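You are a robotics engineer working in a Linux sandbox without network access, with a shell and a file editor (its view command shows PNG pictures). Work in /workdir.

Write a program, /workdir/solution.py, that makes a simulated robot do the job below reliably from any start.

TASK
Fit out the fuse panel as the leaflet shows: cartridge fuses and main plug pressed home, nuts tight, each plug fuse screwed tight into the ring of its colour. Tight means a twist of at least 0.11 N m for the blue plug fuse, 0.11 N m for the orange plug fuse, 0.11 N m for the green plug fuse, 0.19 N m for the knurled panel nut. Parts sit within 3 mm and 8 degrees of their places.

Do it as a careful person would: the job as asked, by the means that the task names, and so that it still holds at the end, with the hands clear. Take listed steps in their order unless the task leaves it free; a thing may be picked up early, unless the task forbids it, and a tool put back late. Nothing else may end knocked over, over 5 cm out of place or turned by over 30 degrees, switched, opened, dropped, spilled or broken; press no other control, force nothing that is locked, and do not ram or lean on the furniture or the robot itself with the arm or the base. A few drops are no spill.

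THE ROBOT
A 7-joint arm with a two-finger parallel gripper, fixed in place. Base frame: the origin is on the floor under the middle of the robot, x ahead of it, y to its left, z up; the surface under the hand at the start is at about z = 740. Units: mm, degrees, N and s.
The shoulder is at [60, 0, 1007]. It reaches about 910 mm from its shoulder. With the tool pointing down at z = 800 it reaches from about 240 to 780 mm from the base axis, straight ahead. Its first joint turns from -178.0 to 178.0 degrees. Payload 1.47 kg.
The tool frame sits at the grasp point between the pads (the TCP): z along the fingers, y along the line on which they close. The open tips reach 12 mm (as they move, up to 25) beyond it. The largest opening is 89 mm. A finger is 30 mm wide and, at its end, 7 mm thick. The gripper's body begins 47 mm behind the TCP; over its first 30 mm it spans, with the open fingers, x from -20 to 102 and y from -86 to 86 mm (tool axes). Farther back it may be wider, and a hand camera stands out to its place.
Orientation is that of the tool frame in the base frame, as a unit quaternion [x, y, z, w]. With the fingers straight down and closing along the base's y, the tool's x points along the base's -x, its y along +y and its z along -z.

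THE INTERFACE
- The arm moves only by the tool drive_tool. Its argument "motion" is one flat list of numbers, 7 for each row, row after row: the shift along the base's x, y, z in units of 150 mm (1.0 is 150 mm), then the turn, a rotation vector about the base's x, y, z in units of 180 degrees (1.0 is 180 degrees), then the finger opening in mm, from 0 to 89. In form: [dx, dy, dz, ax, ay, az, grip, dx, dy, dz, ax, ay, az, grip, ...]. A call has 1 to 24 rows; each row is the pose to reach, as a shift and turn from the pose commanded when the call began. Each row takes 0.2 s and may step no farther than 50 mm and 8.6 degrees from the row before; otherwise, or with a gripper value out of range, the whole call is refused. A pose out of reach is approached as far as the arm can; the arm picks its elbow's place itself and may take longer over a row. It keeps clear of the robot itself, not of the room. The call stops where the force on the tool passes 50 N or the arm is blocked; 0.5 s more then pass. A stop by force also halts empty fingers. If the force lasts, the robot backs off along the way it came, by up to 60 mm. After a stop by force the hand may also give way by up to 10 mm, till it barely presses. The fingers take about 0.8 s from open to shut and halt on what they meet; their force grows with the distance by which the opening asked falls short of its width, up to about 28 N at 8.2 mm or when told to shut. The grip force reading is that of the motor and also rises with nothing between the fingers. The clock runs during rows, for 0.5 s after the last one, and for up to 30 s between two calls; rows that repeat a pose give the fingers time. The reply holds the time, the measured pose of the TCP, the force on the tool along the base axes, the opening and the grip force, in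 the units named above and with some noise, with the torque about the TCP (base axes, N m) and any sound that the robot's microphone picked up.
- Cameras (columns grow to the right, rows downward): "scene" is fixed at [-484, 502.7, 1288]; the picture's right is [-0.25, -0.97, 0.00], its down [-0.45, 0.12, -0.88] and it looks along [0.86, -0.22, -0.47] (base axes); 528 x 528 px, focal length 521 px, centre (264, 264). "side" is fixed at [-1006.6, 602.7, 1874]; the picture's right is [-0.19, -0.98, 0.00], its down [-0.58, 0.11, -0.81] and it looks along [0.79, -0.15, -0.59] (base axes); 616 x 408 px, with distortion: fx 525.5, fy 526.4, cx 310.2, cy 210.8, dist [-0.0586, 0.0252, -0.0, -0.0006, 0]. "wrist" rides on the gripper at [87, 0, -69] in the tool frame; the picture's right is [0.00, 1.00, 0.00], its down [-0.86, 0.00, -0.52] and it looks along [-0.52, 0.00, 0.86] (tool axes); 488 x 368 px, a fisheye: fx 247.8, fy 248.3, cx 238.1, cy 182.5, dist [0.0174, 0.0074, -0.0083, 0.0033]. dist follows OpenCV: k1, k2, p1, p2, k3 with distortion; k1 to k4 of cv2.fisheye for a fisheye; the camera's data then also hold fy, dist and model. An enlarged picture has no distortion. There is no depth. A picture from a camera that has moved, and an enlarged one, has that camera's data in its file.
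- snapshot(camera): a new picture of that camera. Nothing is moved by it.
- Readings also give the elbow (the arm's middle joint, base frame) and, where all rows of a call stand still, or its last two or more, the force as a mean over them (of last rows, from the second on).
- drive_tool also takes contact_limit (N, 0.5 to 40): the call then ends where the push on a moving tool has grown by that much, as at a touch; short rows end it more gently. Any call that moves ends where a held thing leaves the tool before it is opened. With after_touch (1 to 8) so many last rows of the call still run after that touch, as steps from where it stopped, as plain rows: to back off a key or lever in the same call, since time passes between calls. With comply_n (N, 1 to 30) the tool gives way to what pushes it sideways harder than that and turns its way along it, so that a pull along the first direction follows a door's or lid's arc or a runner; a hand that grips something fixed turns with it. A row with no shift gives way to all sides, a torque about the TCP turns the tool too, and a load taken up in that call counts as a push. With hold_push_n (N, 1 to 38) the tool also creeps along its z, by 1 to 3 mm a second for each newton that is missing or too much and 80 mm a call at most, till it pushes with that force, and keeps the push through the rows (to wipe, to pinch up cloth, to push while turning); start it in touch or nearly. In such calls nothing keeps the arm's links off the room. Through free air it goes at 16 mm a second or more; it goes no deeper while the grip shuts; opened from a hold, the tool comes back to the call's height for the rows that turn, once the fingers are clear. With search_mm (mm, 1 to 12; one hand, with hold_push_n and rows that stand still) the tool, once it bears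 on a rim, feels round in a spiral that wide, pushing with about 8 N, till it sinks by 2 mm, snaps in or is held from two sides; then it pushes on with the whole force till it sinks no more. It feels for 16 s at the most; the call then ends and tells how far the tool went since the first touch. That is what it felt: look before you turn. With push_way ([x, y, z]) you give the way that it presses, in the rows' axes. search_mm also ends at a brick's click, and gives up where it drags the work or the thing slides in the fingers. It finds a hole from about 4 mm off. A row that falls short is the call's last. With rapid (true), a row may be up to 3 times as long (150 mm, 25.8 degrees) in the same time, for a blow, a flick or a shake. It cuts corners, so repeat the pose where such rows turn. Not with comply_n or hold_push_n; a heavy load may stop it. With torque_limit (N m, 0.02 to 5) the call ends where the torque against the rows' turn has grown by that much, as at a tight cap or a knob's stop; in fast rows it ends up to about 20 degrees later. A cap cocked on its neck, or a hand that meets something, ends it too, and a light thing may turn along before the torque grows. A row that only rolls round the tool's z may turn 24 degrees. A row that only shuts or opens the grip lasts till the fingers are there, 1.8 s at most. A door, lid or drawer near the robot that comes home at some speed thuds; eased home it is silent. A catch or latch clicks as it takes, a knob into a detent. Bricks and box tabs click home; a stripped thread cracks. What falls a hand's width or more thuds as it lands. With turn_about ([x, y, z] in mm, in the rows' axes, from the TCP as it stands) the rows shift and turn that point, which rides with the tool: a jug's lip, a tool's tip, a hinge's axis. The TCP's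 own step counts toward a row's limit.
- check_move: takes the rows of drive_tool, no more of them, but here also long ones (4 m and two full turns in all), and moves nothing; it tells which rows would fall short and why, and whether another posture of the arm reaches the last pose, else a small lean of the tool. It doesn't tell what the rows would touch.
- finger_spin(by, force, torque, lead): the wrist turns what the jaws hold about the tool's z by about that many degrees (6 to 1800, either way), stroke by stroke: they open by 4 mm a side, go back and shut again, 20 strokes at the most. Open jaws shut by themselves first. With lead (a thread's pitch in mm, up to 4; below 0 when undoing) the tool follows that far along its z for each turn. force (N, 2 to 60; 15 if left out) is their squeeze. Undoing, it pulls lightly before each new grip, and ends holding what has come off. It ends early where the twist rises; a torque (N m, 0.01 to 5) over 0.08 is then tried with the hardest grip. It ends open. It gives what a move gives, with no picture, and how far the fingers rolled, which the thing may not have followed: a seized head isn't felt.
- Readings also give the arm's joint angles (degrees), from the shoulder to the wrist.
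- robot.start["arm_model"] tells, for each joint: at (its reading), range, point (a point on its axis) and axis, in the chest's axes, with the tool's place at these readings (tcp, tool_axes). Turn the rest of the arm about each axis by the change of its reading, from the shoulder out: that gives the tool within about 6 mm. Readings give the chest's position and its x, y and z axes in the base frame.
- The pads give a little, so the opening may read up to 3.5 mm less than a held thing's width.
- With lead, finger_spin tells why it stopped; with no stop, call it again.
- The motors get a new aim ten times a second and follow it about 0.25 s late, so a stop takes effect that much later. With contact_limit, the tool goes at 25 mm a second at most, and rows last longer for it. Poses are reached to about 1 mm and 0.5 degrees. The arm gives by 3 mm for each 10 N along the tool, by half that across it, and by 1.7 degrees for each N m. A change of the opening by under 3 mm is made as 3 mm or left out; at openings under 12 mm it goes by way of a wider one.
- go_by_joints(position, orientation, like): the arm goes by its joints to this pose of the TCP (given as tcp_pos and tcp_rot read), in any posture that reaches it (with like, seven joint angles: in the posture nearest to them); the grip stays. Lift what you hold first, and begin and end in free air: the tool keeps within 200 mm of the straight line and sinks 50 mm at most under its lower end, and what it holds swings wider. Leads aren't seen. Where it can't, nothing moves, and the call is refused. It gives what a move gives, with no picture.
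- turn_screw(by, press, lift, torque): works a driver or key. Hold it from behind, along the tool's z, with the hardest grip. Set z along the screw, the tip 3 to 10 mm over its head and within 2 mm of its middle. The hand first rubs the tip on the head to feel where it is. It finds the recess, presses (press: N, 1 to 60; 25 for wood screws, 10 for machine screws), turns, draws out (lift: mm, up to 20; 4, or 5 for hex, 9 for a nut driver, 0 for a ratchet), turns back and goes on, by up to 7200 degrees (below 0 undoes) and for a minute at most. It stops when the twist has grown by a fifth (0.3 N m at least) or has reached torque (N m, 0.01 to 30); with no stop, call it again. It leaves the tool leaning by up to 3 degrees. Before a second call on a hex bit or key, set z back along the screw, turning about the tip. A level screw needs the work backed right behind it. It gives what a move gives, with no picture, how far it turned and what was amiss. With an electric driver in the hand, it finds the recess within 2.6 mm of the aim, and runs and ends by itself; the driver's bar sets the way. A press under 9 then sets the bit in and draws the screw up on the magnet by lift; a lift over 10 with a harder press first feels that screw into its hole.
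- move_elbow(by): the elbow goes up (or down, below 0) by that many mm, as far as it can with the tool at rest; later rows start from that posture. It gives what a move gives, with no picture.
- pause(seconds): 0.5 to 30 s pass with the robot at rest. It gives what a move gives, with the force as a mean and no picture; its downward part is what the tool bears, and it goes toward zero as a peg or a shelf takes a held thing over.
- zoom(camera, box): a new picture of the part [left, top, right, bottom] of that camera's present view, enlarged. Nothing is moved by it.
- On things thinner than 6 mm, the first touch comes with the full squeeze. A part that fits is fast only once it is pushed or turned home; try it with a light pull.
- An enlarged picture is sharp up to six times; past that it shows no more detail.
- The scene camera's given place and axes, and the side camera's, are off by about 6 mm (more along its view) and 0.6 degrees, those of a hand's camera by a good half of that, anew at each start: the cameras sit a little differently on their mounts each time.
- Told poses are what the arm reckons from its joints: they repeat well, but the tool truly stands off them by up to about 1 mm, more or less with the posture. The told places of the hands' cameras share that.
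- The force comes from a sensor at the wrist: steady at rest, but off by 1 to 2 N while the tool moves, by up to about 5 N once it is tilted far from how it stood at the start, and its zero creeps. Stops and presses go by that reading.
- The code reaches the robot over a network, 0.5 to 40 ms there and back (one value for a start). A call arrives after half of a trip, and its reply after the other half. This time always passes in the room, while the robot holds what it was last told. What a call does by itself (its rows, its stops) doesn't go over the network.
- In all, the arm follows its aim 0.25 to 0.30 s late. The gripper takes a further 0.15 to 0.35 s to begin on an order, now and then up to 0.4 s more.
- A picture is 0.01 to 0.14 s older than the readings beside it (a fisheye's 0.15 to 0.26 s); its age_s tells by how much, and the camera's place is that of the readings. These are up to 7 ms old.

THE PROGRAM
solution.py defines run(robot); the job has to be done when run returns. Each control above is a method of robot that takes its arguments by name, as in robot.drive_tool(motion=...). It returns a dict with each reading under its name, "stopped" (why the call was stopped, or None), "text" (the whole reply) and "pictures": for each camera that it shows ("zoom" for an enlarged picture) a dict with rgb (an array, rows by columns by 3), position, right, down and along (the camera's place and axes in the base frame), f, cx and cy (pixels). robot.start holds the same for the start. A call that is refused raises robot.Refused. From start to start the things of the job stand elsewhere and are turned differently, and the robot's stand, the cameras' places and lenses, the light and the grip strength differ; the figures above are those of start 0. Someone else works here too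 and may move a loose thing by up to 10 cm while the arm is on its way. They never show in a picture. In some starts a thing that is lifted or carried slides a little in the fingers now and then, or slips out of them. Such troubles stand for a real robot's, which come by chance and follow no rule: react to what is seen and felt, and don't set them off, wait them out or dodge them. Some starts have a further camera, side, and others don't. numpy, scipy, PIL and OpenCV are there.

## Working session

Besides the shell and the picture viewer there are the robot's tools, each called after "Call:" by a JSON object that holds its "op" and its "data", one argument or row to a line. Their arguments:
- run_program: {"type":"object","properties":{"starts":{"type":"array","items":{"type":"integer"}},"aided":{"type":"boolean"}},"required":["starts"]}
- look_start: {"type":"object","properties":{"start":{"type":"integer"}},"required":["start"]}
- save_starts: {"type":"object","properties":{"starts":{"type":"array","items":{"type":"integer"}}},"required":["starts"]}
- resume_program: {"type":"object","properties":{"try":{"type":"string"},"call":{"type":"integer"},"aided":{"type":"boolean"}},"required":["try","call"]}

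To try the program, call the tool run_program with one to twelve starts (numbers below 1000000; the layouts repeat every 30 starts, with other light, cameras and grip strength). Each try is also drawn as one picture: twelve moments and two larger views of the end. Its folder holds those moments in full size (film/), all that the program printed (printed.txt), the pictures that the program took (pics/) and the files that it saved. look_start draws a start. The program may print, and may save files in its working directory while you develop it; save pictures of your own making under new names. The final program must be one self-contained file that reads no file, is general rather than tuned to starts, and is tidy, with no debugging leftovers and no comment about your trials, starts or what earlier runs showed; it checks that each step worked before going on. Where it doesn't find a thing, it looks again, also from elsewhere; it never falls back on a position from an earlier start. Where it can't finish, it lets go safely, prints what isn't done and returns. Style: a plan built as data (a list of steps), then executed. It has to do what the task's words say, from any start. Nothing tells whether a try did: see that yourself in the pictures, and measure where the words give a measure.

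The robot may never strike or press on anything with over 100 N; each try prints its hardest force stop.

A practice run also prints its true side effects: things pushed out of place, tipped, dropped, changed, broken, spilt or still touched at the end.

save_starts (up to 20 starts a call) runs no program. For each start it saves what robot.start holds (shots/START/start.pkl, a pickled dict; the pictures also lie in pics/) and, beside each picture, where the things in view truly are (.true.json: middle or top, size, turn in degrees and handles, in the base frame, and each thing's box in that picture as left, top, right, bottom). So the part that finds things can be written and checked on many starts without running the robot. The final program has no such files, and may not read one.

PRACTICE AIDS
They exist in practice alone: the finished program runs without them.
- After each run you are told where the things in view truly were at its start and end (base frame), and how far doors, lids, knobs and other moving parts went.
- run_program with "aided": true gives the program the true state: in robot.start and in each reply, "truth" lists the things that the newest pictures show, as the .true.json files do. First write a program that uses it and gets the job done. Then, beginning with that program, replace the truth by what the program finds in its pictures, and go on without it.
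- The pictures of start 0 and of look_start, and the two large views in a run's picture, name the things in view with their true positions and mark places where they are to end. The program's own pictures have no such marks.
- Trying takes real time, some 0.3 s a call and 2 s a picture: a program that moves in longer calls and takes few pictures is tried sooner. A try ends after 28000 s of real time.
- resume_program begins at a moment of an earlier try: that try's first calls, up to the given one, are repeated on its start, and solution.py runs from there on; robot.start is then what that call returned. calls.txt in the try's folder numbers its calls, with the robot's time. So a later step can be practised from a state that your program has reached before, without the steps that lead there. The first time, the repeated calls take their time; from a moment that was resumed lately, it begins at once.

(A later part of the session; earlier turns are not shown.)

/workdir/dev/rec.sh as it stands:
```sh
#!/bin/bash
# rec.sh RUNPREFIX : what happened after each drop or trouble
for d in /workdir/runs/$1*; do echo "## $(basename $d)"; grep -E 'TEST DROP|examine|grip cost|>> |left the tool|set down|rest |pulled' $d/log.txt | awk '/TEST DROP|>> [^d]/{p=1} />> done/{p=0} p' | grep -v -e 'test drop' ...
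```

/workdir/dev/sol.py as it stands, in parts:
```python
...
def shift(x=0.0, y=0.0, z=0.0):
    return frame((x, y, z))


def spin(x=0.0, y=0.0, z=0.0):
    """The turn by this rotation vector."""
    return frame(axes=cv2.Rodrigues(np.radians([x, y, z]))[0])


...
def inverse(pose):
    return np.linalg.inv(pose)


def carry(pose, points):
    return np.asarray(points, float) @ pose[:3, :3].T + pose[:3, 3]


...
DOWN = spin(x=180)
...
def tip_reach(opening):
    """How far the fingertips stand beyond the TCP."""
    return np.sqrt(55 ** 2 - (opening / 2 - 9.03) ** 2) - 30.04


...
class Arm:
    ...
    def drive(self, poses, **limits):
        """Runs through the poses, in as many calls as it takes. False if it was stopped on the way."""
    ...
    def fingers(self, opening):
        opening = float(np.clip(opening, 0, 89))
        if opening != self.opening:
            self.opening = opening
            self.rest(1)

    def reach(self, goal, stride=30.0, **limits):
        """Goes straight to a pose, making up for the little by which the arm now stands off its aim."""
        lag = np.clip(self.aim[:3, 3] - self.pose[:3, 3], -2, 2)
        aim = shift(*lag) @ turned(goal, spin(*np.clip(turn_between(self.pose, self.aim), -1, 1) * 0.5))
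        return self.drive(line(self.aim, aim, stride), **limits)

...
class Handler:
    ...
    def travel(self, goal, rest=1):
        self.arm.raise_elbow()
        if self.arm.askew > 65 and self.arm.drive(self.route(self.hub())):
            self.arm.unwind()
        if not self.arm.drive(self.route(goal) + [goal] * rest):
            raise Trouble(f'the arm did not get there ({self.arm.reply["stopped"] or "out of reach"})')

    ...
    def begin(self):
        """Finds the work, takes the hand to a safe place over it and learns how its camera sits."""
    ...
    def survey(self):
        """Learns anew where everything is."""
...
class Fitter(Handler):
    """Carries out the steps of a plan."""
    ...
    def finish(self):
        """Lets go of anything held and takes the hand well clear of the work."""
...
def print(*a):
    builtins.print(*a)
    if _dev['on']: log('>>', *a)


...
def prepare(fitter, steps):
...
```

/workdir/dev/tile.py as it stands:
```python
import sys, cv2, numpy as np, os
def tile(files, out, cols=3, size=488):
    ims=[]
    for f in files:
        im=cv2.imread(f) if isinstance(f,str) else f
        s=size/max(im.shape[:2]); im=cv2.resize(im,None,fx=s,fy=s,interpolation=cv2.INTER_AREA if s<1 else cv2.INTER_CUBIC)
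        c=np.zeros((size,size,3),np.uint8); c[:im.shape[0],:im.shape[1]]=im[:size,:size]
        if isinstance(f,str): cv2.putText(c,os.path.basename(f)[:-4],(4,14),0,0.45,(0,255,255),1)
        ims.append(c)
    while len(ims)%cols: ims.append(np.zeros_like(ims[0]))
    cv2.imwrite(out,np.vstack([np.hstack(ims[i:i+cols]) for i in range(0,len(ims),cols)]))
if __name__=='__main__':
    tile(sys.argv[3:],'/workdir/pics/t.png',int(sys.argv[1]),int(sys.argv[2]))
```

```bash
cd /workdir; bash dev/rec.sh 020 700; python3 dev/stats.py 020 | grep -v "^  felt" | cut -c1-230; ls runs/020_start40/*.jpg | tail -4
```

```text
## 020_start40
137 ex at [-42.8 -51.2 13.6] tilt 90.0 e[-0.3 0.2 0.5]|137 >> the  cannot be gripped where it lies|187 ex at [-43. -51.1 13.4] tilt 90.4 e[-0.6 0. 0.3]|187 >> the  cannot be gripped where it lies|237 ex at [-42.9 -51.1 13.6] tilt 90.0 e[-0.3 0.3 0.5]|237 >> the  cannot be gripped where it lies|289 ex at [-42.9 -51.2 14.1] tilt 89.8 e[-0.1 0.2 1.]|289 >> the  cannot be gripped where it lies|342 ex at [-43.1 -50.7 13.6] tilt 89.9 e[-0.5 0.2 0.5]|342 >> the  cannot be gripped where it lies|391 ex at [-42.7 -51.3 13.8] tilt 90.1 e[-0.3 -0.2 0.7]|391 >> the  cannot be gripped where it lies|

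## 020_start41
187 >> the fingers met something|228 excover 0 at [-28.7 -193.3 -0.] tilt 0.3 e[-1.2 0.2 0.2]|228 grip cost 54 on 3 gap 16 pitch 0.00|260 excover 0 at [-0.6 -0.1 34.] tilt 0.1 e[-0.2 0.4 0.3]|1002 >> the fingers met something|1042 exmain plug 0 at [-204.2 89. 21.8] tilt 0.3 e[-1.2 0.7 -0.2]|1042 grip cost 78 on 9 gap 16 pitch 30.00|

## 020_start42

## 020_start43

## 020_start44

## 020_start45
177 ex at [-129.2 -43.2 26.1] tilt 121.2 e[-0.8 -0.2 -0.1]|177 grip cost 137 on 13 gap 8 pitch 90.00|292 >> the nut did not come up|336 exnut 0 at [-400.9 -143.9 7.7] tilt 3.0 e[-0.5 -0.5 0.5]|336 grip cost -6 on -13 gap 16 pitch 0.00|362 pulled -0 [2. 3.9 -7.8]|

## 020_start46
186 >> the fingers met something|229 excover 0 at [-19.3 -157.3 -0.4] tilt 0.1 e[0.4 -1. 0.2]|229 grip cost 51 on 0 gap 16 pitch 0.00|

## 020_start47
179 ex at [-197.7 -90.8 14.6] tilt 90.3 e[0. -0.3 0.5]|179 grip cost 7 on -5 gap 16 pitch 90.00|

## 020_start48

## 020_start49
228 >> the nut is not seen in the hand|232 rest 0 5.08|235 rest 0 1.30|240 set down at [-90.5 -129.9 7.5] tilt 0.4 e[-0.3 0.1 -27.7]|277 exnut 0 at [-363.8 -62.1 7.9] tilt 1.8 e[0.1 0.4 1.8]|277 grip cost 14 on -13 gap 16 pitch 0.00|306 pulled 3 [-0.4 -0.1 -0.5]|315 pulled 0 [0.1 -1.8 -5.5]|

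020_start40 t 399/596 strokes 0 maxF 0.0 insp q [0. 0. 0.]
  tw 
020_start41 t 1099/1781 strokes 29 maxF 5.3 insp q [0.   0.65 0.68]
  tw n1 n8 0.28 max0.32 | n2 n18 0.27 max0.29 | p1 n4 0.18 max0.20 | p2 n3 0.18 max0.20 | p3 n3 0.19 max0.20 | p4 n3 0.17 max0.18
  sits max [0.84 1.28 1.64]
    1002/1633 ! ['out of reach, approached as far as the arm can: row 4 (row 4: the arm is stretched; short
020_start42 t 990/1660 strokes 27 maxF 4.5 insp q [0.55 0.67 0.7 ]
  tw n1 n7 0.27 max0.29 | n2 n8 0.29 max0.34 | p1 n3 0.18 max0.18 | p2 n3 0.18 max0.20 | p3 n4 0.17 max0.18 | p4 n3 0.17 max0.18
  sits max [1.12 0.75 1.18]
020_start43 t 990/1650 strokes 30 maxF 5.7 insp q [0.62 0.67 0.71]
  tw n1 n11 0.28 max0.35 | n2 n7 0.26 max0.31 | p1 n3 0.18 max0.19 | p2 n4 0.18 max0.20 | p3 n3 0.17 max0.19 | p4 n6 0.22 max0.33
  sits max [0.92 0.82 1.54]
020_start44 t 997/1590 strokes 29 maxF 4.5 insp q [0.62 0.69 0.74]
  tw n1 n8 0.27 max0.33 | n2 n7 0.26 max0.29 | p1 n3 0.18 max0.19 | p2 n6 0.29 max0.55 | p3 n3 0.19 max0.19 | p4 n3 0.17 max0.19
  sits max [1.44 0.74 1.41]
020_start45 t 1086/1667 strokes 25 maxF 4.5 insp q [0.   0.15 0.53]
  tw n1 n6 0.26 max0.31 | n2 n13 0.27 max0.32 | p1 n4 0.19 max0.20 | p2 n3 0.17 max0.19 | p3 n5 0.18 max0.20 | p4 n3 0.17 max0.18
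  sits max [1.45 1.1  0.98]
020_start46 t 1003/1633 strokes 29 maxF 5.5 insp q [0.56 0.66 0.68]
  tw n1 n8 0.26 max0.27 | n2 n8 0.27 max0.30 | p1 n3 0.17 max0.19 | p2 n3 0.17 max0.18 | p3 n3 0.19 max0.21 | p4 n3 0.17 max0.18
  sits max [0.89 0.74 1.57]
020_start47 t 1070/1794 strokes 29 maxF 6.9 insp q [0.   0.63 0.65]
  tw n1 n7 0.26 max0.30 | n2 n13 0.26 max0.33 | p1 n4 0.18 max0.19 | p2 n3 0.20 max0.21 | p3 n4 0.17 max0.18 | p4 n5 0.17 max0.18
  sits max [0.82 0.74 1.34]
020_start48 t 1030/1682 strokes 29 maxF 5.5 insp q [0.61 0.63 0.72]
  tw n1 n9 0.29 max0.36 | n2 n8 0.28 max0.31 | p1 n3 0.31 max0.50 | p2 n3 0.19 max0.20 | p3 n3 0.17 max0.20 | p4 n4 0.18 max0.19
  sits max [0.85 0.76 1.1 ]
020_start49 t 1062/1729 strokes 28 maxF 4.2 insp q [0.12 0.51 0.69]
  tw n1 n21 0.25 max0.31 | n2 n8 0.26 max0.28 | p1 n4 0.18 max0.21 | p2 n3 0.19 max0.21 | p3 n3 0.17 max0.19 | p4 n3 0.18 max0.20
  sits max [0.95 1.14 0.9 ]
runs/020_start40/d074_381_fuse.jpg
runs/020_start40/d075_381_fuse.jpg
runs/020_start40/d076_387_fuse.jpg
runs/020_start40/d077_391_fuse.jpg
```

```bash
cd /workdir; sed -n 1,128p src/b_shapes.py
```

```text
# ---------------------------------------------------------------- shapes
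# A shape is a list of convex pieces (look, corner points), painted in this order.

def lathe(*profile, at=(0, 0), sides=32):
    """A body of revolution through these (radius, height) pairs."""
    turn = np.arange(sides) * 2 * np.pi / sides
    return np.vstack([np.c_[at[0] + r * np.cos(turn), at[1] + r * np.sin(turn), np.full(sides, z)]
                      for r, z in profile])


def slab(xs, ys, zs, corner=0.0):
    """A box between these bounds, its upright edges rounded by `corner`."""
    if not corner:
        return np.array(list(itertools.product(xs, ys, zs)), float)
    centres = itertools.product((xs[0] + corner, xs[1] - corner), (ys[0] + corner, ys[1] - corner))
    return np.vstack([lathe(*[(corner, z) for z in zs], at=c, sides=12) for c in centres])


def scatter(solid, spacing):
    """Points all over a convex solid, about this far apart."""
    corners = solid[np.unique(np.round(solid / spacing * 1.5), axis=0, return_index=True)[1]]
    shares = np.linspace(0, 1, int(np.ptp(solid, axis=0).max() / spacing * 1.5) + 2)[:, None, None, None]
    points = np.vstack([corners, (corners + shares * (corners[:, None] - corners)).reshape(-1, 3)])
    kept = np.unique(np.round(points / spacing), axis=0, return_index=True)[1]
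    return np.vstack([corners, points[kept[kept >= len(corners)]]])


def moved(shape, pose, plain=False):
    return [(None if plain else look, carry(pose, points)) for look, points in shape]


def standing_on(look, shape, margin):
    """The shape with a rim of its surroundings."""
    points = np.vstack([points for _, points in shape])
    low, high = points.min(0) - margin, points.max(0) + margin
    return [(look, slab((low[0], high[0]), (low[1], high[1]), (0,)))] + shape


SOCKETS = [(35, 32), (90, 32), (35, -32), (90, -32)]
STUDS = [(-137, 0), (137, 0)]
CLIPS = [(-96.6, 26.1), (-96.6, -26.1)]
MAIN_SOCKET = (-45, 0)
RIM, SOCKET_TOP, COVER_TOP, STUD_TOP = 34.0, 36.0, 37.0, 45.5

PANEL_CASE = [
    ('grey', slab((-151.7, 151.7), (-65.8, 65.8), (0, RIM), 6)),
    ('dark', slab((-149.5, 149.5), (-63.2, 63.2), (RIM - 0.3,), 3)),
    ('light', slab((11, 114.2), (-57.9, 57.9), (4, 15))),
    *[('copper', carry(shift(x, y) @ spin(z=turn), np.vstack([slab((14, 29), (-10.1, 10.1), (10, 15)),
                                                              slab((17, 29), (-10.1, 10.1), (25.5,))])))
      for x, y in CLIPS for turn in (0, 180)],
    *[(None, lathe((18.7, 15), (18.7, SOCKET_TOP), at=at)) for at in SOCKETS],
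    (None, lathe((22, 10), (22, SOCKET_TOP), at=MAIN_SOCKET)),
]
PANEL_TOPS = [
    *[piece for at in SOCKETS for piece in (('light', lathe((18.9, SOCKET_TOP), at=at)),
                                            ('dark', lathe((13.4, SOCKET_TOP - 1), at=at)))],
    (None, lathe((22, SOCKET_TOP), at=MAIN_SOCKET)),
    *[('dark', lathe((3.1, SOCKET_TOP + 0.6), at=(MAIN_SOCKET[0], y))) for y in (-11, 11)],
    *[(None, lathe((radius, RIM - 1), (radius, top), at=at))
      for at in STUDS for radius, top in ((6, RIM), (3.2, STUD_TOP))],
]
PANEL = PANEL_CASE + PANEL_TOPS
PANEL_SOLIDS = [
    slab((-152, 152), (-66, 66), (0, 7)),
    slab((-130, -63), (-41, 41), (0, 10)),
    *[slab((-152, 152), (63 * side, 66 * side), (0, RIM)) for side in (-1, 1)],
    *[slab((149 * side, 152 * side), (-66, 66), (0, RIM)) for side in (-1, 1)],
    *[points for _, points in PANEL[2:]],
]

COVER_PLATE = [
    ('grey', slab((-152.1, 152.1), (-66.1, 66.1), (0, 3), 6)),
    ('light', slab((-130.3, -73.3), (20, 56.2), (3,))),
    *[piece for at in SOCKETS for piece in (('ring', lathe((25.9, 3), at=at)), (None, lathe((21.5, 3), at=at)))],
    (None, lathe((23.5, 3), at=MAIN_SOCKET)),
]
HANDLE_X = -3.5
COVER_HANDLE = [('black', slab((HANDLE_X - 4.8, HANDLE_X + 4.8), (-21.5, 21.5), (3, 22.5)))]
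COVER = COVER_PLATE + COVER_HANDLE

CARTRIDGE = [
    ('brass', lathe((6.6, -25.3), (7, -24.7), (7, -13.3))),
    ('red', lathe((6.6, -13.3), (6.6, 13.3))),
    ('brass', lathe((7, 13.3), (7, 24.7), (6.6, 25.3))),
]
NUT = [
    ('dark', lathe((3.3, -7.3))),
    ('steel', lathe((7.5, -7.3), (7.5, -2.3))),
    ('steel', lathe((12.2, -2.3), (12.2, 6), (11.9, 7.3))),
    ('polish', lathe((12.05, 6.5))),
    ('dark', lathe((3.35, 6.4))),
]
MAIN_PLUG = [
    *[('copper', lathe((2, -22), (3, -21), (3, -7), at=(x, 0), sides=12)) for x in (-11, 11)],
    ('black', lathe((21.25, -7), (21.25, 0.8), (19.75, 2.3))),
    ('ruddy', np.vstack([slab((-18.8, 18.8), (-5.9, 5.9), (3.3, 20.5), 2),
                         slab((-17.3, 17.3), (-4.4, 4.4), (22.2,), 1)])),
]


def plug_fuse(colour):
    return [('brass', lathe((4.5, -18), (9.8, -15), (12.9, -12), (12.9, 3.8))),
            (colour, lathe((16.3, 3.8), (16.3, 16.5), (15.1, 18))),
            ('label', lathe((9.6, 18.3)))]


BOARD = [
    ('pine', slab((-58, 58), (-125, 125), (0, 8))),
    (None, slab((-31, 31), (61, 121), (0, 24))),
    *[('dark', lathe((3.5, 24), at=(0, y))) for y in (80, 102)],
    *[(None, slab(xs, (y - 10, y + 10), (0, 14))) for y in (18.5, -29) for xs in ((-24, -15), (15, 24))],
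]
BOARD_SIGN = [(None, slab((-50, 50), (-70, 60), (0,))),
              *[piece for y in (18.5, -29) for piece in moved(CARTRIDGE, shift(0, y, 21) @ spin(y=90))]]
BLOCK = [
    ('pine', slab((-58, 58), (-62, 62), (0, 22))),
    *[('dark', lathe((13.5, 22), at=at)) for at in itertools.product((-30, 30), (-32, 32))],
]
CARTON = [('navy', slab((-42.5, 42.5), (-20, 20), (0, 19))), ('light', slab((-37, 37), (-14, 14), (19,)))]
LEAFLET = [('label', np.vstack([slab((-210, 210), (0,), (0,)), slab((-210, 210), (134,), (265,))]))]
LEAFLET_FOOT = [('grey', slab((-207, 207), (0, 16), (0,))), ('wood', slab((-230, 230), (-18, -2), (0,)))]
LEAFLET_BODY = np.vstack([LEAFLET[0][1], slab((-210, 210), (193,), (0,))])
LEAFLET_SOLIDS = [slab((-212, 212), (y - 2, 195), (2 * y + 10,)) for y in range(0, 135, 5)]
```

```bash
cd /workdir; ls runs/020_start40/pics | tail -12; python3 dev/tile.py 2 700 runs/020_start40/d077_391_fuse.jpg runs/019_start32/d026_236_fuse.jpg; ls runs/020_start40/pics | grep -c wrist
```

```text
240_zoom.json
240_zoom.png
242_zoom.json
242_zoom.png
243_wrist.json
243_wrist.png
245_zoom.json
245_zoom.png
247_zoom.json
247_zoom.png
250_zoom.json
250_zoom.png
86
```

View /workdir/runs/020_start40/d077_391_fuse.jpg

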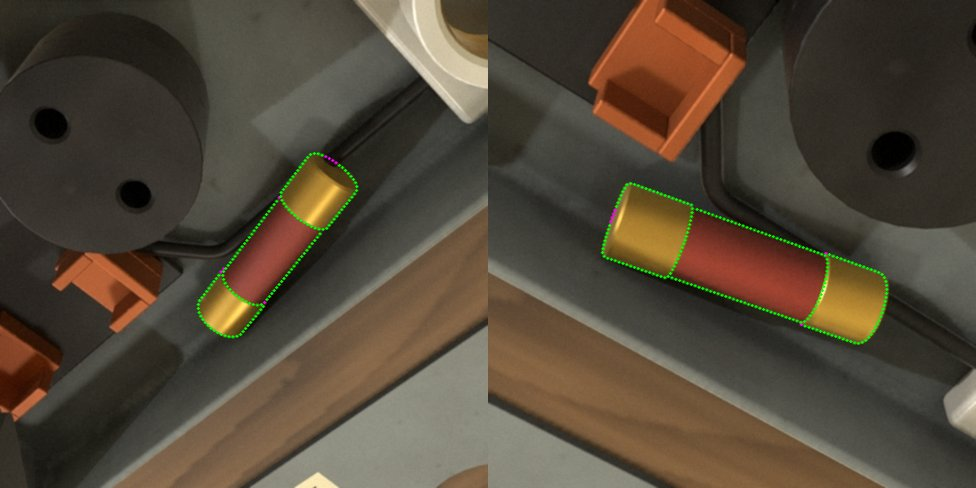

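View /workdir/runs/019_start32/d026_236_fuse.jpg

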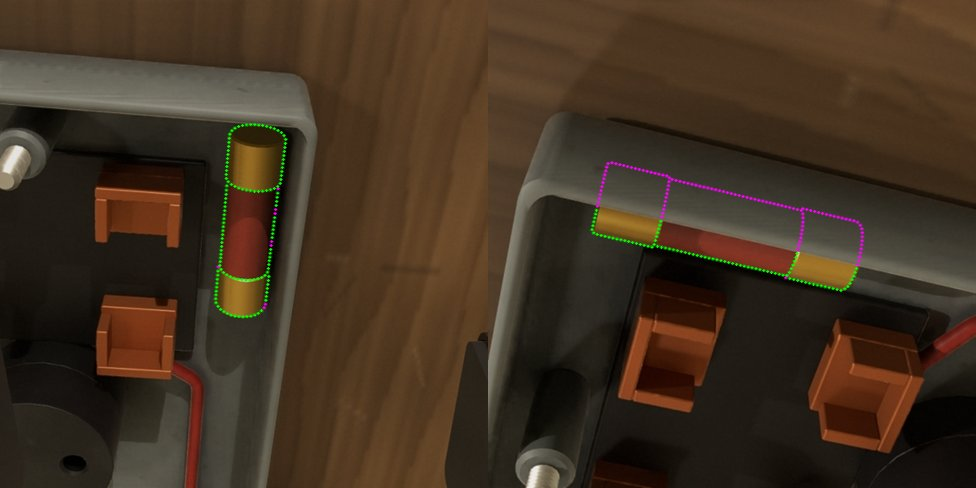

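```bash
cd /workdir; grep -A5 "draw out" runs/019_start32/trace.txt | grep -E "contact_limit" | cut -c1-420; grep -h -B1 -A0 "left the tool" runs/0{13,14,15,18,20}_*/trace.txt | grep -v "^--" | grep -v '!' | grep -v '>>' | grep "left the tool" | cut -c1-150
```

```text
    135.7 7 {'contact_limit': 4} p [455.2 502.8 792.8] lag [-0.29  0.31  1.18] F [0.3, 0.1, 0.4] Mz 0.01 w 0.0 q [ 80  52 -41  81  36  60  77] []
    137.2 7 {'contact_limit': 3} p [455.3 503.1 790.5] lag [-0.48 -0.13 -6.74] F [0.4, -0.1, 0.1] Mz 0.01 w 0.0 q [ 80  52 -40  81  36  60  77] ["stopped in row 5: the force on the tool changed by as much as was asked; the commanded pose now lies on the row's line, as far along as the tool got"]
    192.9 7 {'contact_limit': 4} p [454.6 502.  793. ] lag [0.74 0.03 0.32] F [-0.1, 0.0, 0.3] Mz 0.01 w 0.0 q [ 76  50 -34  81  31  58  80] []
    194.4 7 {'contact_limit': 3} p [455.7 502.1 790.5] lag [ 0.35  0.44 -7.57] F [0.0, -0.1, 0.5] Mz 0.01 w 0.0 q [ 77  51 -36  81  33  59  79] ["stopped in row 5: the force on the tool changed by as much as was asked; the commanded pose now lies on the row's line, as far along as the tool got"]
    248.2 7 {'contact_limit': 4} p [454.9 502.1 793.3] lag [-0.83  0.56 -0.15] F [0.2, -0.1, 0.0] Mz 0.0 w 0.0 q [ 82  54 -45  80  40  62  75] []
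    249.8 8 {'contact_limit': 3} p [454.9 502.3 790.3] lag [-0.65  0.64 -8.18] F [-0.1, -0.3, 1.1] Mz 0.01 w 0.0 q [ 82  54 -44  80  40  62  76] ["stopped in row 5: the force on the tool changed by as much as was asked; the commanded pose now lies on the row's line, as far along as the tool got"]
    137.3 22  p [641.4 146.1 819.7] lag [ 1.75 -4.26  0.13] F [-0.4, 0.0, 0.0] Mz -0.01 w 0.0 q [  3  35  14  95 -11  52 -37] ['stopped in row 22: the
    181.1 3 {'contact_limit': 9} p [376.1 187.  801.3] lag [ 0.12 -0.48  4.99] F [-0.3, 0.0, 0.3] Mz -0.01 w 0.0 q [ 18  -1  12 150   0  31 -15] ['sto
    619.0 1  p [629.3 251.4 825.8] lag [ 1.3  0.7 -0.9] F [1.4, -0.5, 0.5] Mz -0.02 w 0.0 q [  24   39    1   85   -6   58 -137] ['stopped in row 1: t
    136.5 20  p [285.7 611.6 848.7] lag [ 51.91 -39.5    0.64] F [-0.2, 0.3, -0.5] Mz 0.01 w 0.0 q [ 78  43 -11  76   9  62  68] ['stopped in row 8: t
    244.4 10  p [393.4 415.7 831. ] lag [67.05 79.65  9.81] F [-0.1, 0.1, -0.4] Mz 0.01 w 0.0 q [ 69  22 -19 113   9  46  -2] ['stopped in row 4: the 
    505.3 3 {'contact_limit': 9} p [161.1 704.2 793.5] lag [ 0.11  0.15 12.58] F [-0.1, 0.2, -0.6] Mz 0.01 w 0.0 q [ 90  63 -17  50  14  67  61] ['sto
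    145.5 17  p [406.3 382.3 832.5] lag [-113.32  -18.84  -27.09] F [0.1, 0.5, -0.7] Mz 0.02 w 0.0 q [  16   26   24  110   19   55 -115] ['stopped in
    202.0 1  p [424.3 379.5 792.1] lag [-1.49 -0.79 -4.76] F [0.5, 0.4, 0.4] Mz 0.03 w 0.0 q [  13   31   26  112   23   46 -116] ['mean force: [0.74,
    264.0 3 {'contact_limit': 9} p [384.4 454.2 813.1] lag [ 0.2   0.09 23.1 ] F [-0.2, 0.6, 1.3] Mz 0.01 w 0.0 q [  6  30  45 125  61  17 -96] ['stop
    208.1 23  p [340.6 499.8 821.9] lag [ 0.15 -0.48 -1.19] F [0.0, -0.3, 0.7] Mz 0.0 w 0.0 q [ 41  33  26 100 -24  54 -33] ['stopped in row 23: the h
    83.5 13  p [414.6 436.8 819. ] lag [-1.59 -0.03  0.43] F [-0.1, -0.1, 0.2] Mz -0.01 w 0.0 q [ 31  30  22 105 -14  48 -74] ['stopped in row 11: the
    133.8 8  p [377.1 539.6 818.4] lag [-0.84  0.73  0.59] F [-0.1, -0.2, -0.2] Mz 0.01 w 0.0 q [ 44  41  20  86 -17  55 -65] ['mean force: [0.25, -0.
    291.5 3 {'contact_limit': 9} p [ 78.  673.3 793.3] lag [ 0.1   0.63 12.12] F [-0.2, -0.3, -0.5] Mz 0.0 w 0.0 q [105  55 -26  68  22  62  86] ['sto
    137.0 22  p [340.6 434.6 820.5] lag [ 86.95 -27.86  -0.34] F [-0.1, 0.5, 0.1] Mz 0.02 w 0.0 q [ 51  20   7 117  -4  43  42] ['stopped in row 9: th
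```

```bash
cd /workdir; python3 -c "
from PIL import Image
im=Image.open('runs/019_start32/film/07_134s.png'); print(im.size)"; grep -n "" runs/019_start32/calls.txt | sed -n 60,75p | cut -c1-200
```

```text
(640, 400)
60:60 110.3 s drive_tool
61:61 111.2 s move_elbow
62:62 114.4 s drive_tool
63:63 114.4 s zoom
64:64 117.5 s drive_tool
65:65 117.5 s zoom
66:66 117.6 s snapshot
67:67 119.8 s drive_tool
68:68 119.8 s zoom
69:69 123.7 s drive_tool
70:70 123.7 s zoom
71:71 129.6 s drive_tool
72:72 133.7 s drive_tool
73:73 135.7 s drive_tool
74:74 137.2 s drive_tool
75:75 138.2 s drive_tool
```

View /workdir/runs/019_start32/film/07_134s.png

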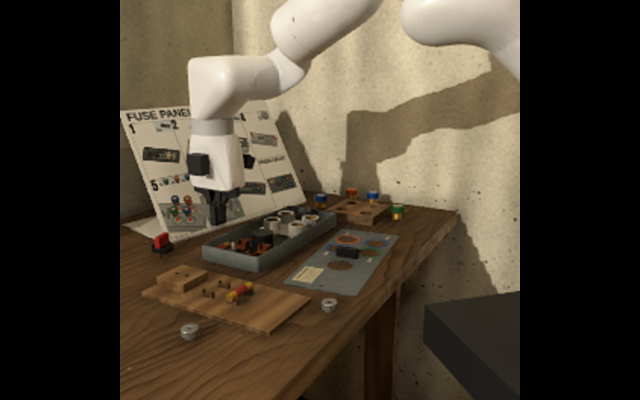

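```bash
cd /workdir; cat > dev/x_probe.py <<'EOF'

def run(robot):
    f = Fitter(robot); prepare(f, []); f.begin(); f.survey(); arm, b = f.arm, f.bench
    arm.fingers(0)
    def probe(x, y, yaw, lean=0):
        base = b.panel @ shift(x, y, 0) @ spin(x=lean) @ spin(z=yaw) @ DOWN @ shift(z=-tip_reach(0))
        base = min((base, base @ spin(z=180)), key=strain)
        f.travel(shift(z=62) @ base, rest=0)
        arm.reach(shift(z=40) @ base, 6); arm.reach(shift(z=38) @ base, 6)
        arm.reach(shift(z=3) @ base, 1.5, contact_limit=3)
        tip = carry(inverse(b.panel) @ arm.pose, (0, 0, tip_reach(0)))
        f0 = arm.force; arm.drive([shift(z=-2) @ arm.aim] * 3)
        builtins.print((x, y, yaw, lean), 'tip', tip.round(1), 'F', (b.panel[:3, :3].T @ (arm.force - f0)).round(1))
        arm.reach(shift(z=62) @ base, 10)
    for y in (-44, -48, -50, -52, -54, -56): probe(-30, y, 0)
    for y in (-44, -46, -48): probe(-15, y, 90)
    for y in (47, 50, 53): probe(-114, y, 0)
    for y in (-54, -56): probe(-30, y, 0, -15)
    for y in (-76, -78, -80): probe(-30, y, 0)
    f.finish()
EOF
cat dev/sol.py dev/x_probe.py > solution.py
```

```text
(no output)
```

Call:
{"op": "run_program", "data": {
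  "starts": [2],
  "aided": true
}}

```text
start 2: the program ran to its end; ended at 245 s after 136 calls; force stops 0; side effects: none; picture: runs/021_start2/film.png
truly, at the start (base frame, mm): panel cover middle [378.0, 267.0, 751.0], turned -38.0 degrees; cartridge fuse middle [248.0, 489.0, 761.0], turned -45.0 degrees; cartridge fuse middle [282.0, 523.0, 761.0], turned -45.0 degrees; knurled panel nut middle [189.0, 362.0, 747.0], turned 38.0 degrees; knurled panel nut middle [169.0, 566.0, 747.0], turned -173.0 degrees; blue plug fuse middle [701.0, 87.0, 758.0], turned -140.0 degrees; orange plug fuse middle [751.0, 128.0, 758.0], turned -14.0 degrees; green plug fuse middle [567.0, 78.0, 758.0], turned -114.0 degrees; blue plug fuse middle [712.0, 227.0, 758.0], turned -20.0 degrees; main plug middle [485.0, 610.0, 762.0], turned -119.0 degrees; drilled fuse block middle [622.0, 156.0, 751.0], turned -45.0 degrees
truly, at the end (base frame, mm): panel cover middle [378.0, 267.0, 751.0], turned -38.0 degrees; cartridge fuse middle [248.0, 489.0, 761.0], turned -45.0 degrees; cartridge fuse middle [282.0, 523.0, 761.0], turned -45.0 degrees; knurled panel nut middle [189.0, 362.0, 747.0], turned 38.0 degrees; knurled panel nut middle [169.0, 566.0, 747.0], turned -173.0 degrees; blue plug fuse middle [701.0, 87.0, 758.0], turned -140.0 degrees; orange plug fuse middle [751.0, 128.0, 758.0], turned -14.0 degrees; green plug fuse middle [567.0, 78.0, 758.0], turned -114.0 degrees; blue plug fuse middle [712.0, 227.0, 758.0], turned -20.0 degrees; main plug middle [485.0, 610.0, 762.0], turned -119.0 degrees; fuse panel middle [498.0, 385.0, 763.0], turned -45.0 degrees; fuse parts board middle [269.0, 509.0, 752.0], turned -45.0 degrees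; drilled fuse block middle [622.0, 156.0, 751.0], turned -45.0 degrees; fuse panel leaflet middle [741.0, 478.0, 873.0], turned -57.0 degrees
truly, parts that move: green mailer right inner wall turns from 90 (shut) to 0 (open) degrees: -0 at the start, -0 to -0 on the way, -0 at the end; green mailer right wall top turns from 90 (shut) to 0 (open) degrees: -0 at the start, -0 to -0 on the way, -0 at the end; green mailer right outer wall turns from 90 (shut) to 0 (open) degrees: -0 at the start, -0 to -0 on the way, -0 at the end; green mailer right front ear turns from 90 (shut) to 0 (open) degrees: -0 at the start, -0 to -0 on the way, -0 at the end
(-30, -44, 0, 0) tip [-29.9 -43.9   6.8] F [-0.2 -1.3  3.5]
(-30, -48, 0, 0) tip [-29.9 -47.5   6.8] F [-0.4 -1.2  3.4]
(-30, -50, 0, 0) tip [-29.7 -50.7  25.9] F [-0.4 -1.1  3.2]
(-30, -52, 0, 0) tip [-30.6 -51.5  25.8] F [-0.1 -1.8  3.7]
(-30, -54, 0, 0) tip [-30.  -53.8  25.9] F [-0.1 -1.7  3.4]
(-30, -56, 0, 0) tip [-30.2 -55.5  25.9] F [ 0.1 -1.8  3.6]
(-15, -44, 90, 0) tip [-14.8 -44.    6.9] F [ 0.1 -1.8  3.6]
(-15, -46, 90, 0) tip [-15.2 -45.5   6.7] F [-0.3 -2.   4.1]
(-15, -48, 90, 0) tip [-15.3 -47.5   6.9] F [-0.1 -1.6  3.3]
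(-114, 47, 0, 0) tip [-114.2   47.2   16.8] F [ 0.  -1.6  3.1]
(-114, 50, 0, 0) tip [-114.5   50.2   25.8] F [ 0.2 -1.5  2.9]
(-114, 53, 0, 0) tip [-113.7   52.8   25.9] F [ 0.1 -1.   2.4]
(-30, -54, 0, -15) tip [-30.3 -53.4  22.9] F [-0.7  0.4  2.8]
(-30, -56, 0, -15) tip [-30.3 -56.   23.6] F [ 0.  -1.   3.3]
(-30, -76, 0, 0) tip [-29.9 -75.9  25.6] F [ 0.1 -1.8  3.6]
(-30, -78, 0, 0) tip [-30.2 -78.2  25.8] F [-0.1 -2.   4. ]
(-30, -80, 0, 0) tip [-30.  -79.9   3.1] F [-0.6  0.1  0.6]
```

```bash
cd /workdir; for s in 41 46; do grep -B7 -m1 "cover: the fingers met" runs/020_start$s/trace.txt | cut -c1-210; grep -m2 "examine cover" runs/020_start$s/log.txt; done; echo; grep -B9 -m1 "main plug: the fingers met" runs/020_start41/trace.txt | cut -c1-330; echo; grep -B9 -m1 "not seen in the hand" runs/020_start49/log.txt | cut -c1-250; ls runs/020_start49/d*nut.jpg | head -8
```

```text
180/261 grip cost 4.98 onward 3.54 width 10.00 gap 16 pitch 0.00 posture [440.48   1.85   0.44   0.04]
    181.2 1  p [419.4 361.2 882.7] lag [-0.09  0.19  0.36] F [0.1, -0.4, -0.9] Mz 0.0 w 26.0 q [ 60   6 -15 130   4  30  42] ['mean force: [0.14, -0.48, -0.97]']
    183.9 10  p [400.1 390.1 824.6] lag [0.23 0.18 0.34] F [0.5, -0.2, -0.1] Mz -0.01 w 26.0 q [ 58  20  -9 117   4  43  -1] ['mean force: [0.49, -0.2, -0.23]']
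    pic snapshot cam-reading [-0.39  0.4   0.13]
184/267 hover 0.89 [ 0.1   0.09 -0.22]
    186.0 3 {'contact_limit': 5} p [401.  390.6 792.3] lag [ 0.02  0.45 -0.24] F [0.3, -0.2, -0.1] Mz -0.01 w 26.0 q [ 57  24  -9 117   5  40  -1] []
    187.3 6 {'contact_limit': 4} p [401.1 391.  788. ] lag [ -0.26   0.3  -11.52] F [0.2, -0.5, 0.5] Mz -0.01 w 26.0 q [ 57  24  -8 117   5  39  -1] ["stopped in row 4: the force on the tool changed by as much 
187/274 >> cover: the fingers met something
180/261 examine cover 0.83 at [ -18.8 -165.4    0.2] tilt 0.4 err [-0.7  0.3  0.4] t0
221/330 examine cover 0.36 at [ 0.1 -0.  30.7] tilt 0.1 err [156.4 116.   30.9] t0
178/249 grip cost 2.23 onward 0.00 width 10.00 gap 16 pitch 0.00 posture [343.57 -14.62   0.31   0.1 ]
    179.4 1  p [455.  209.6 880.6] lag [ 0.42  0.12 -0.05] F [-0.6, -0.4, -0.2] Mz 0.0 w 25.6 q [ 35   2  -7 130   0  48  48] ['mean force: [-0.57, -0.27, -0.13]']
    182.6 13  p [414.  225.9 825.5] lag [ 0.77 -0.29 -0.41] F [-0.6, -0.1, 0.2] Mz 0.01 w 25.6 q [ 35   4  -2 139   0  37 -15] ['mean force: [-0.53, -0.1, 0.17]']
    pic snapshot cam-reading [ 0.59  0.17 -0.54]
183/254 hover 0.89 [ 0.06  0.54 -0.33]
    184.7 3 {'contact_limit': 5} p [415.1 225.7 791.4] lag [ 0.82  0.37 -0.06] F [-0.1, -0.1, 0.3] Mz 0.0 w 25.6 q [ 40   9  -7 139   2  32 -16] []
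    186.3 5 {'contact_limit': 4} p [416.2 226.4 780.7] lag [-0.19  0.31 -4.01] F [-0.1, -0.3, 0.7] Mz 0.0 w 25.6 q [ 40  11  -7 139   2  30 -16] ["stopped in row 5: the force on the tool changed by as much as w
186/258 >> cover: the fingers met something
178/249 examine cover 0.86 at [   7.2 -171.8   -0. ] tilt 0.3 err [-0.3 -0.7  0.6] t0
222/319 examine cover 0.26 at [ 0.1 -0.  30.1] tilt 0.3 err [125.5  96.3  30.7] t0

991/1621 grip cost 62.19 onward 4.25 width 11.80 gap 16 pitch 20.00 posture [647.99 -29.17  20.33   9.44]
    993.5 1  p [436.3 665.8 852. ] lag [ 0.26 -0.45 -0.25] F [-0.4, -1.6, -1.4] Mz 0.03 w 27.6 q [66 48 -8 78 12 25 13] ['mean force: [-0.31, -1.69, -1.36]']
    996.3 11  p [450.1 673.2 848.5] lag [ 0.29 -0.05 -0.31] F [0.2, -0.8, -0.6] Mz 0.02 w 27.6 q [ 54  62   8  49   4  53 -34] ['mean force: [0.03, -0.79, -0.49]']
    pic zoom cam-reading [-0.19  0.17  0.13]
996/1627 hover 0.91 [-0.19 -0.24  0.  ]
    998.5 3 {'contact_limit': 5} p [450.4 686.2 817.8] lag [ 0.15 -0.6  -0.52] F [0.1, -0.9, -0.6] Mz 0.0 w 27.6 q [ 56  73   7  33   3  58 -33] []
    1000.6 6 {'contact_limit': 4} p [450.  688.9 802. ] lag [0.59 1.03 0.89] F [0.3, -0.7, -0.5] Mz 0.02 w 27.6 q [ 56  77   7  26   3  60 -32] []
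    1001.9 5 {'contact_limit': 4} p [449.7 690.4 800. ] lag [ 1.4   3.44 -2.32] F [0.0, -0.8, -0.5] Mz -0.01 w 27.6 q [ 57  81   7  21   3  62 -32] ['out of reach, approached as far as the arm can: row 4 (row 4: the arm is stretched; short by 3.0 mm and 0.0 degrees)']
1002/1633       ! ['out of reach, approached as far as the arm can: row 4 (row 4: the arm is stretched; short by 3.0 mm and 0.0 degrees)']
1002/1633 >> main plug: the fingers met something

202/284   sits 0.31 -0.04 0.08
202/284 >> done: cover
202/284 ===== nut 1 0
205/288 examine nut 0.90 at [-227.9 -236.3    7.2] tilt 1.9 err [ 0.4 -0.1  1. ] t0
210/296 examine nut 0.86 at [-228.3 -236.3    7.3] tilt 0.7 err [0.1 0.2 1.1] t0
210/299 grip cost -12.19 onward -13.24 width 23.70 gap 16 pitch 0.00 posture [413.1  -97.31   0.67   0.31]
216/305 hover 0.95 [ 0.05 -0.14  0.  ]
228/323 in hand nut 0.22 [ 8.21 -5.33  6.79  0.21 -3.83  0.01] held [ 7.83 -5.35 29.47] at [-136.    -9.5   70.7] tilt 3.8 err [-6.3 -7.6 -6.4] t0
228/324 in hand nut 0.32 [ 7.97 -3.9   8.29  4.59 30.51 -0.04] held [10.28 -4.26 30.35] at [-138.2  -11.1   69.8] tilt 30.9 err [-9.  -7.2 -7.3] t0
228/324 >> nut 1: the nut is not seen in the hand
runs/020_start49/d025_205_nut.jpg
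runs/020_start49/d026_210_nut.jpg
runs/020_start49/d027_216_nut.jpg
runs/020_start49/d028_228_nut.jpg
runs/020_start49/d029_228_nut.jpg
runs/020_start49/d030_235_nut.jpg
runs/020_start49/d034_270_nut.jpg
runs/020_start49/d035_274_nut.jpg
```

```bash
cd /workdir; python3 dev/tile.py 3 480 runs/020_start49/d028_228_nut.jpg runs/020_start49/d029_228_nut.jpg runs/020_start49/d030_235_nut.jpg; grep -h "examine cover" runs/0{13,14,15,20}_*/log.txt | awk '{print $4}' | sort -n | tr '\n' ' '; echo; grep -h "in hand nut" runs/0{13,14,15,20}_*/log.txt | awk '{print $5}' | sort -n | tr '\n' ' '
```

```text
0.19 0.22 0.26 0.28 0.28 0.30 0.36 0.77 0.78 0.82 0.82 0.83 0.83 0.83 0.84 0.84 0.84 0.84 0.84 0.84 0.84 0.84 0.85 0.85 0.85 0.85 0.85 0.85 0.86 0.86 0.87 0.87 0.87 0.87 0.87 0.87 0.88 0.88 0.88 0.89 0.89 0.90 0.90 0.91 0.91 0.91 0.91 0.91 0.91 0.91 0.92 0.92 0.92 0.92 0.92 0.93 0.93 0.93 0.93 0.93 0.94 0.94 0.94 0.94 0.95 0.96 
0.22 0.31 0.32 0.32 0.52 0.55 0.57 0.59 0.60 0.61 0.62 0.64 0.64 0.64 0.65 0.65 0.67 0.68 0.69 0.69 0.70 0.70 0.71 0.71 0.72 0.72 0.73 0.73 0.73 0.73 0.75 0.75 0.76 0.76 0.76 0.76 0.77 0.77 0.79 0.79 0.79 0.79 0.80 0.80 0.82 0.83 0.83 0.84 0.85 0.85 0.86 0.87 0.88 0.88 0.89 0.89 0.89 0.91 0.91 0.92 0.92 0.92 0.92 0.93 0.94 0.94 
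```

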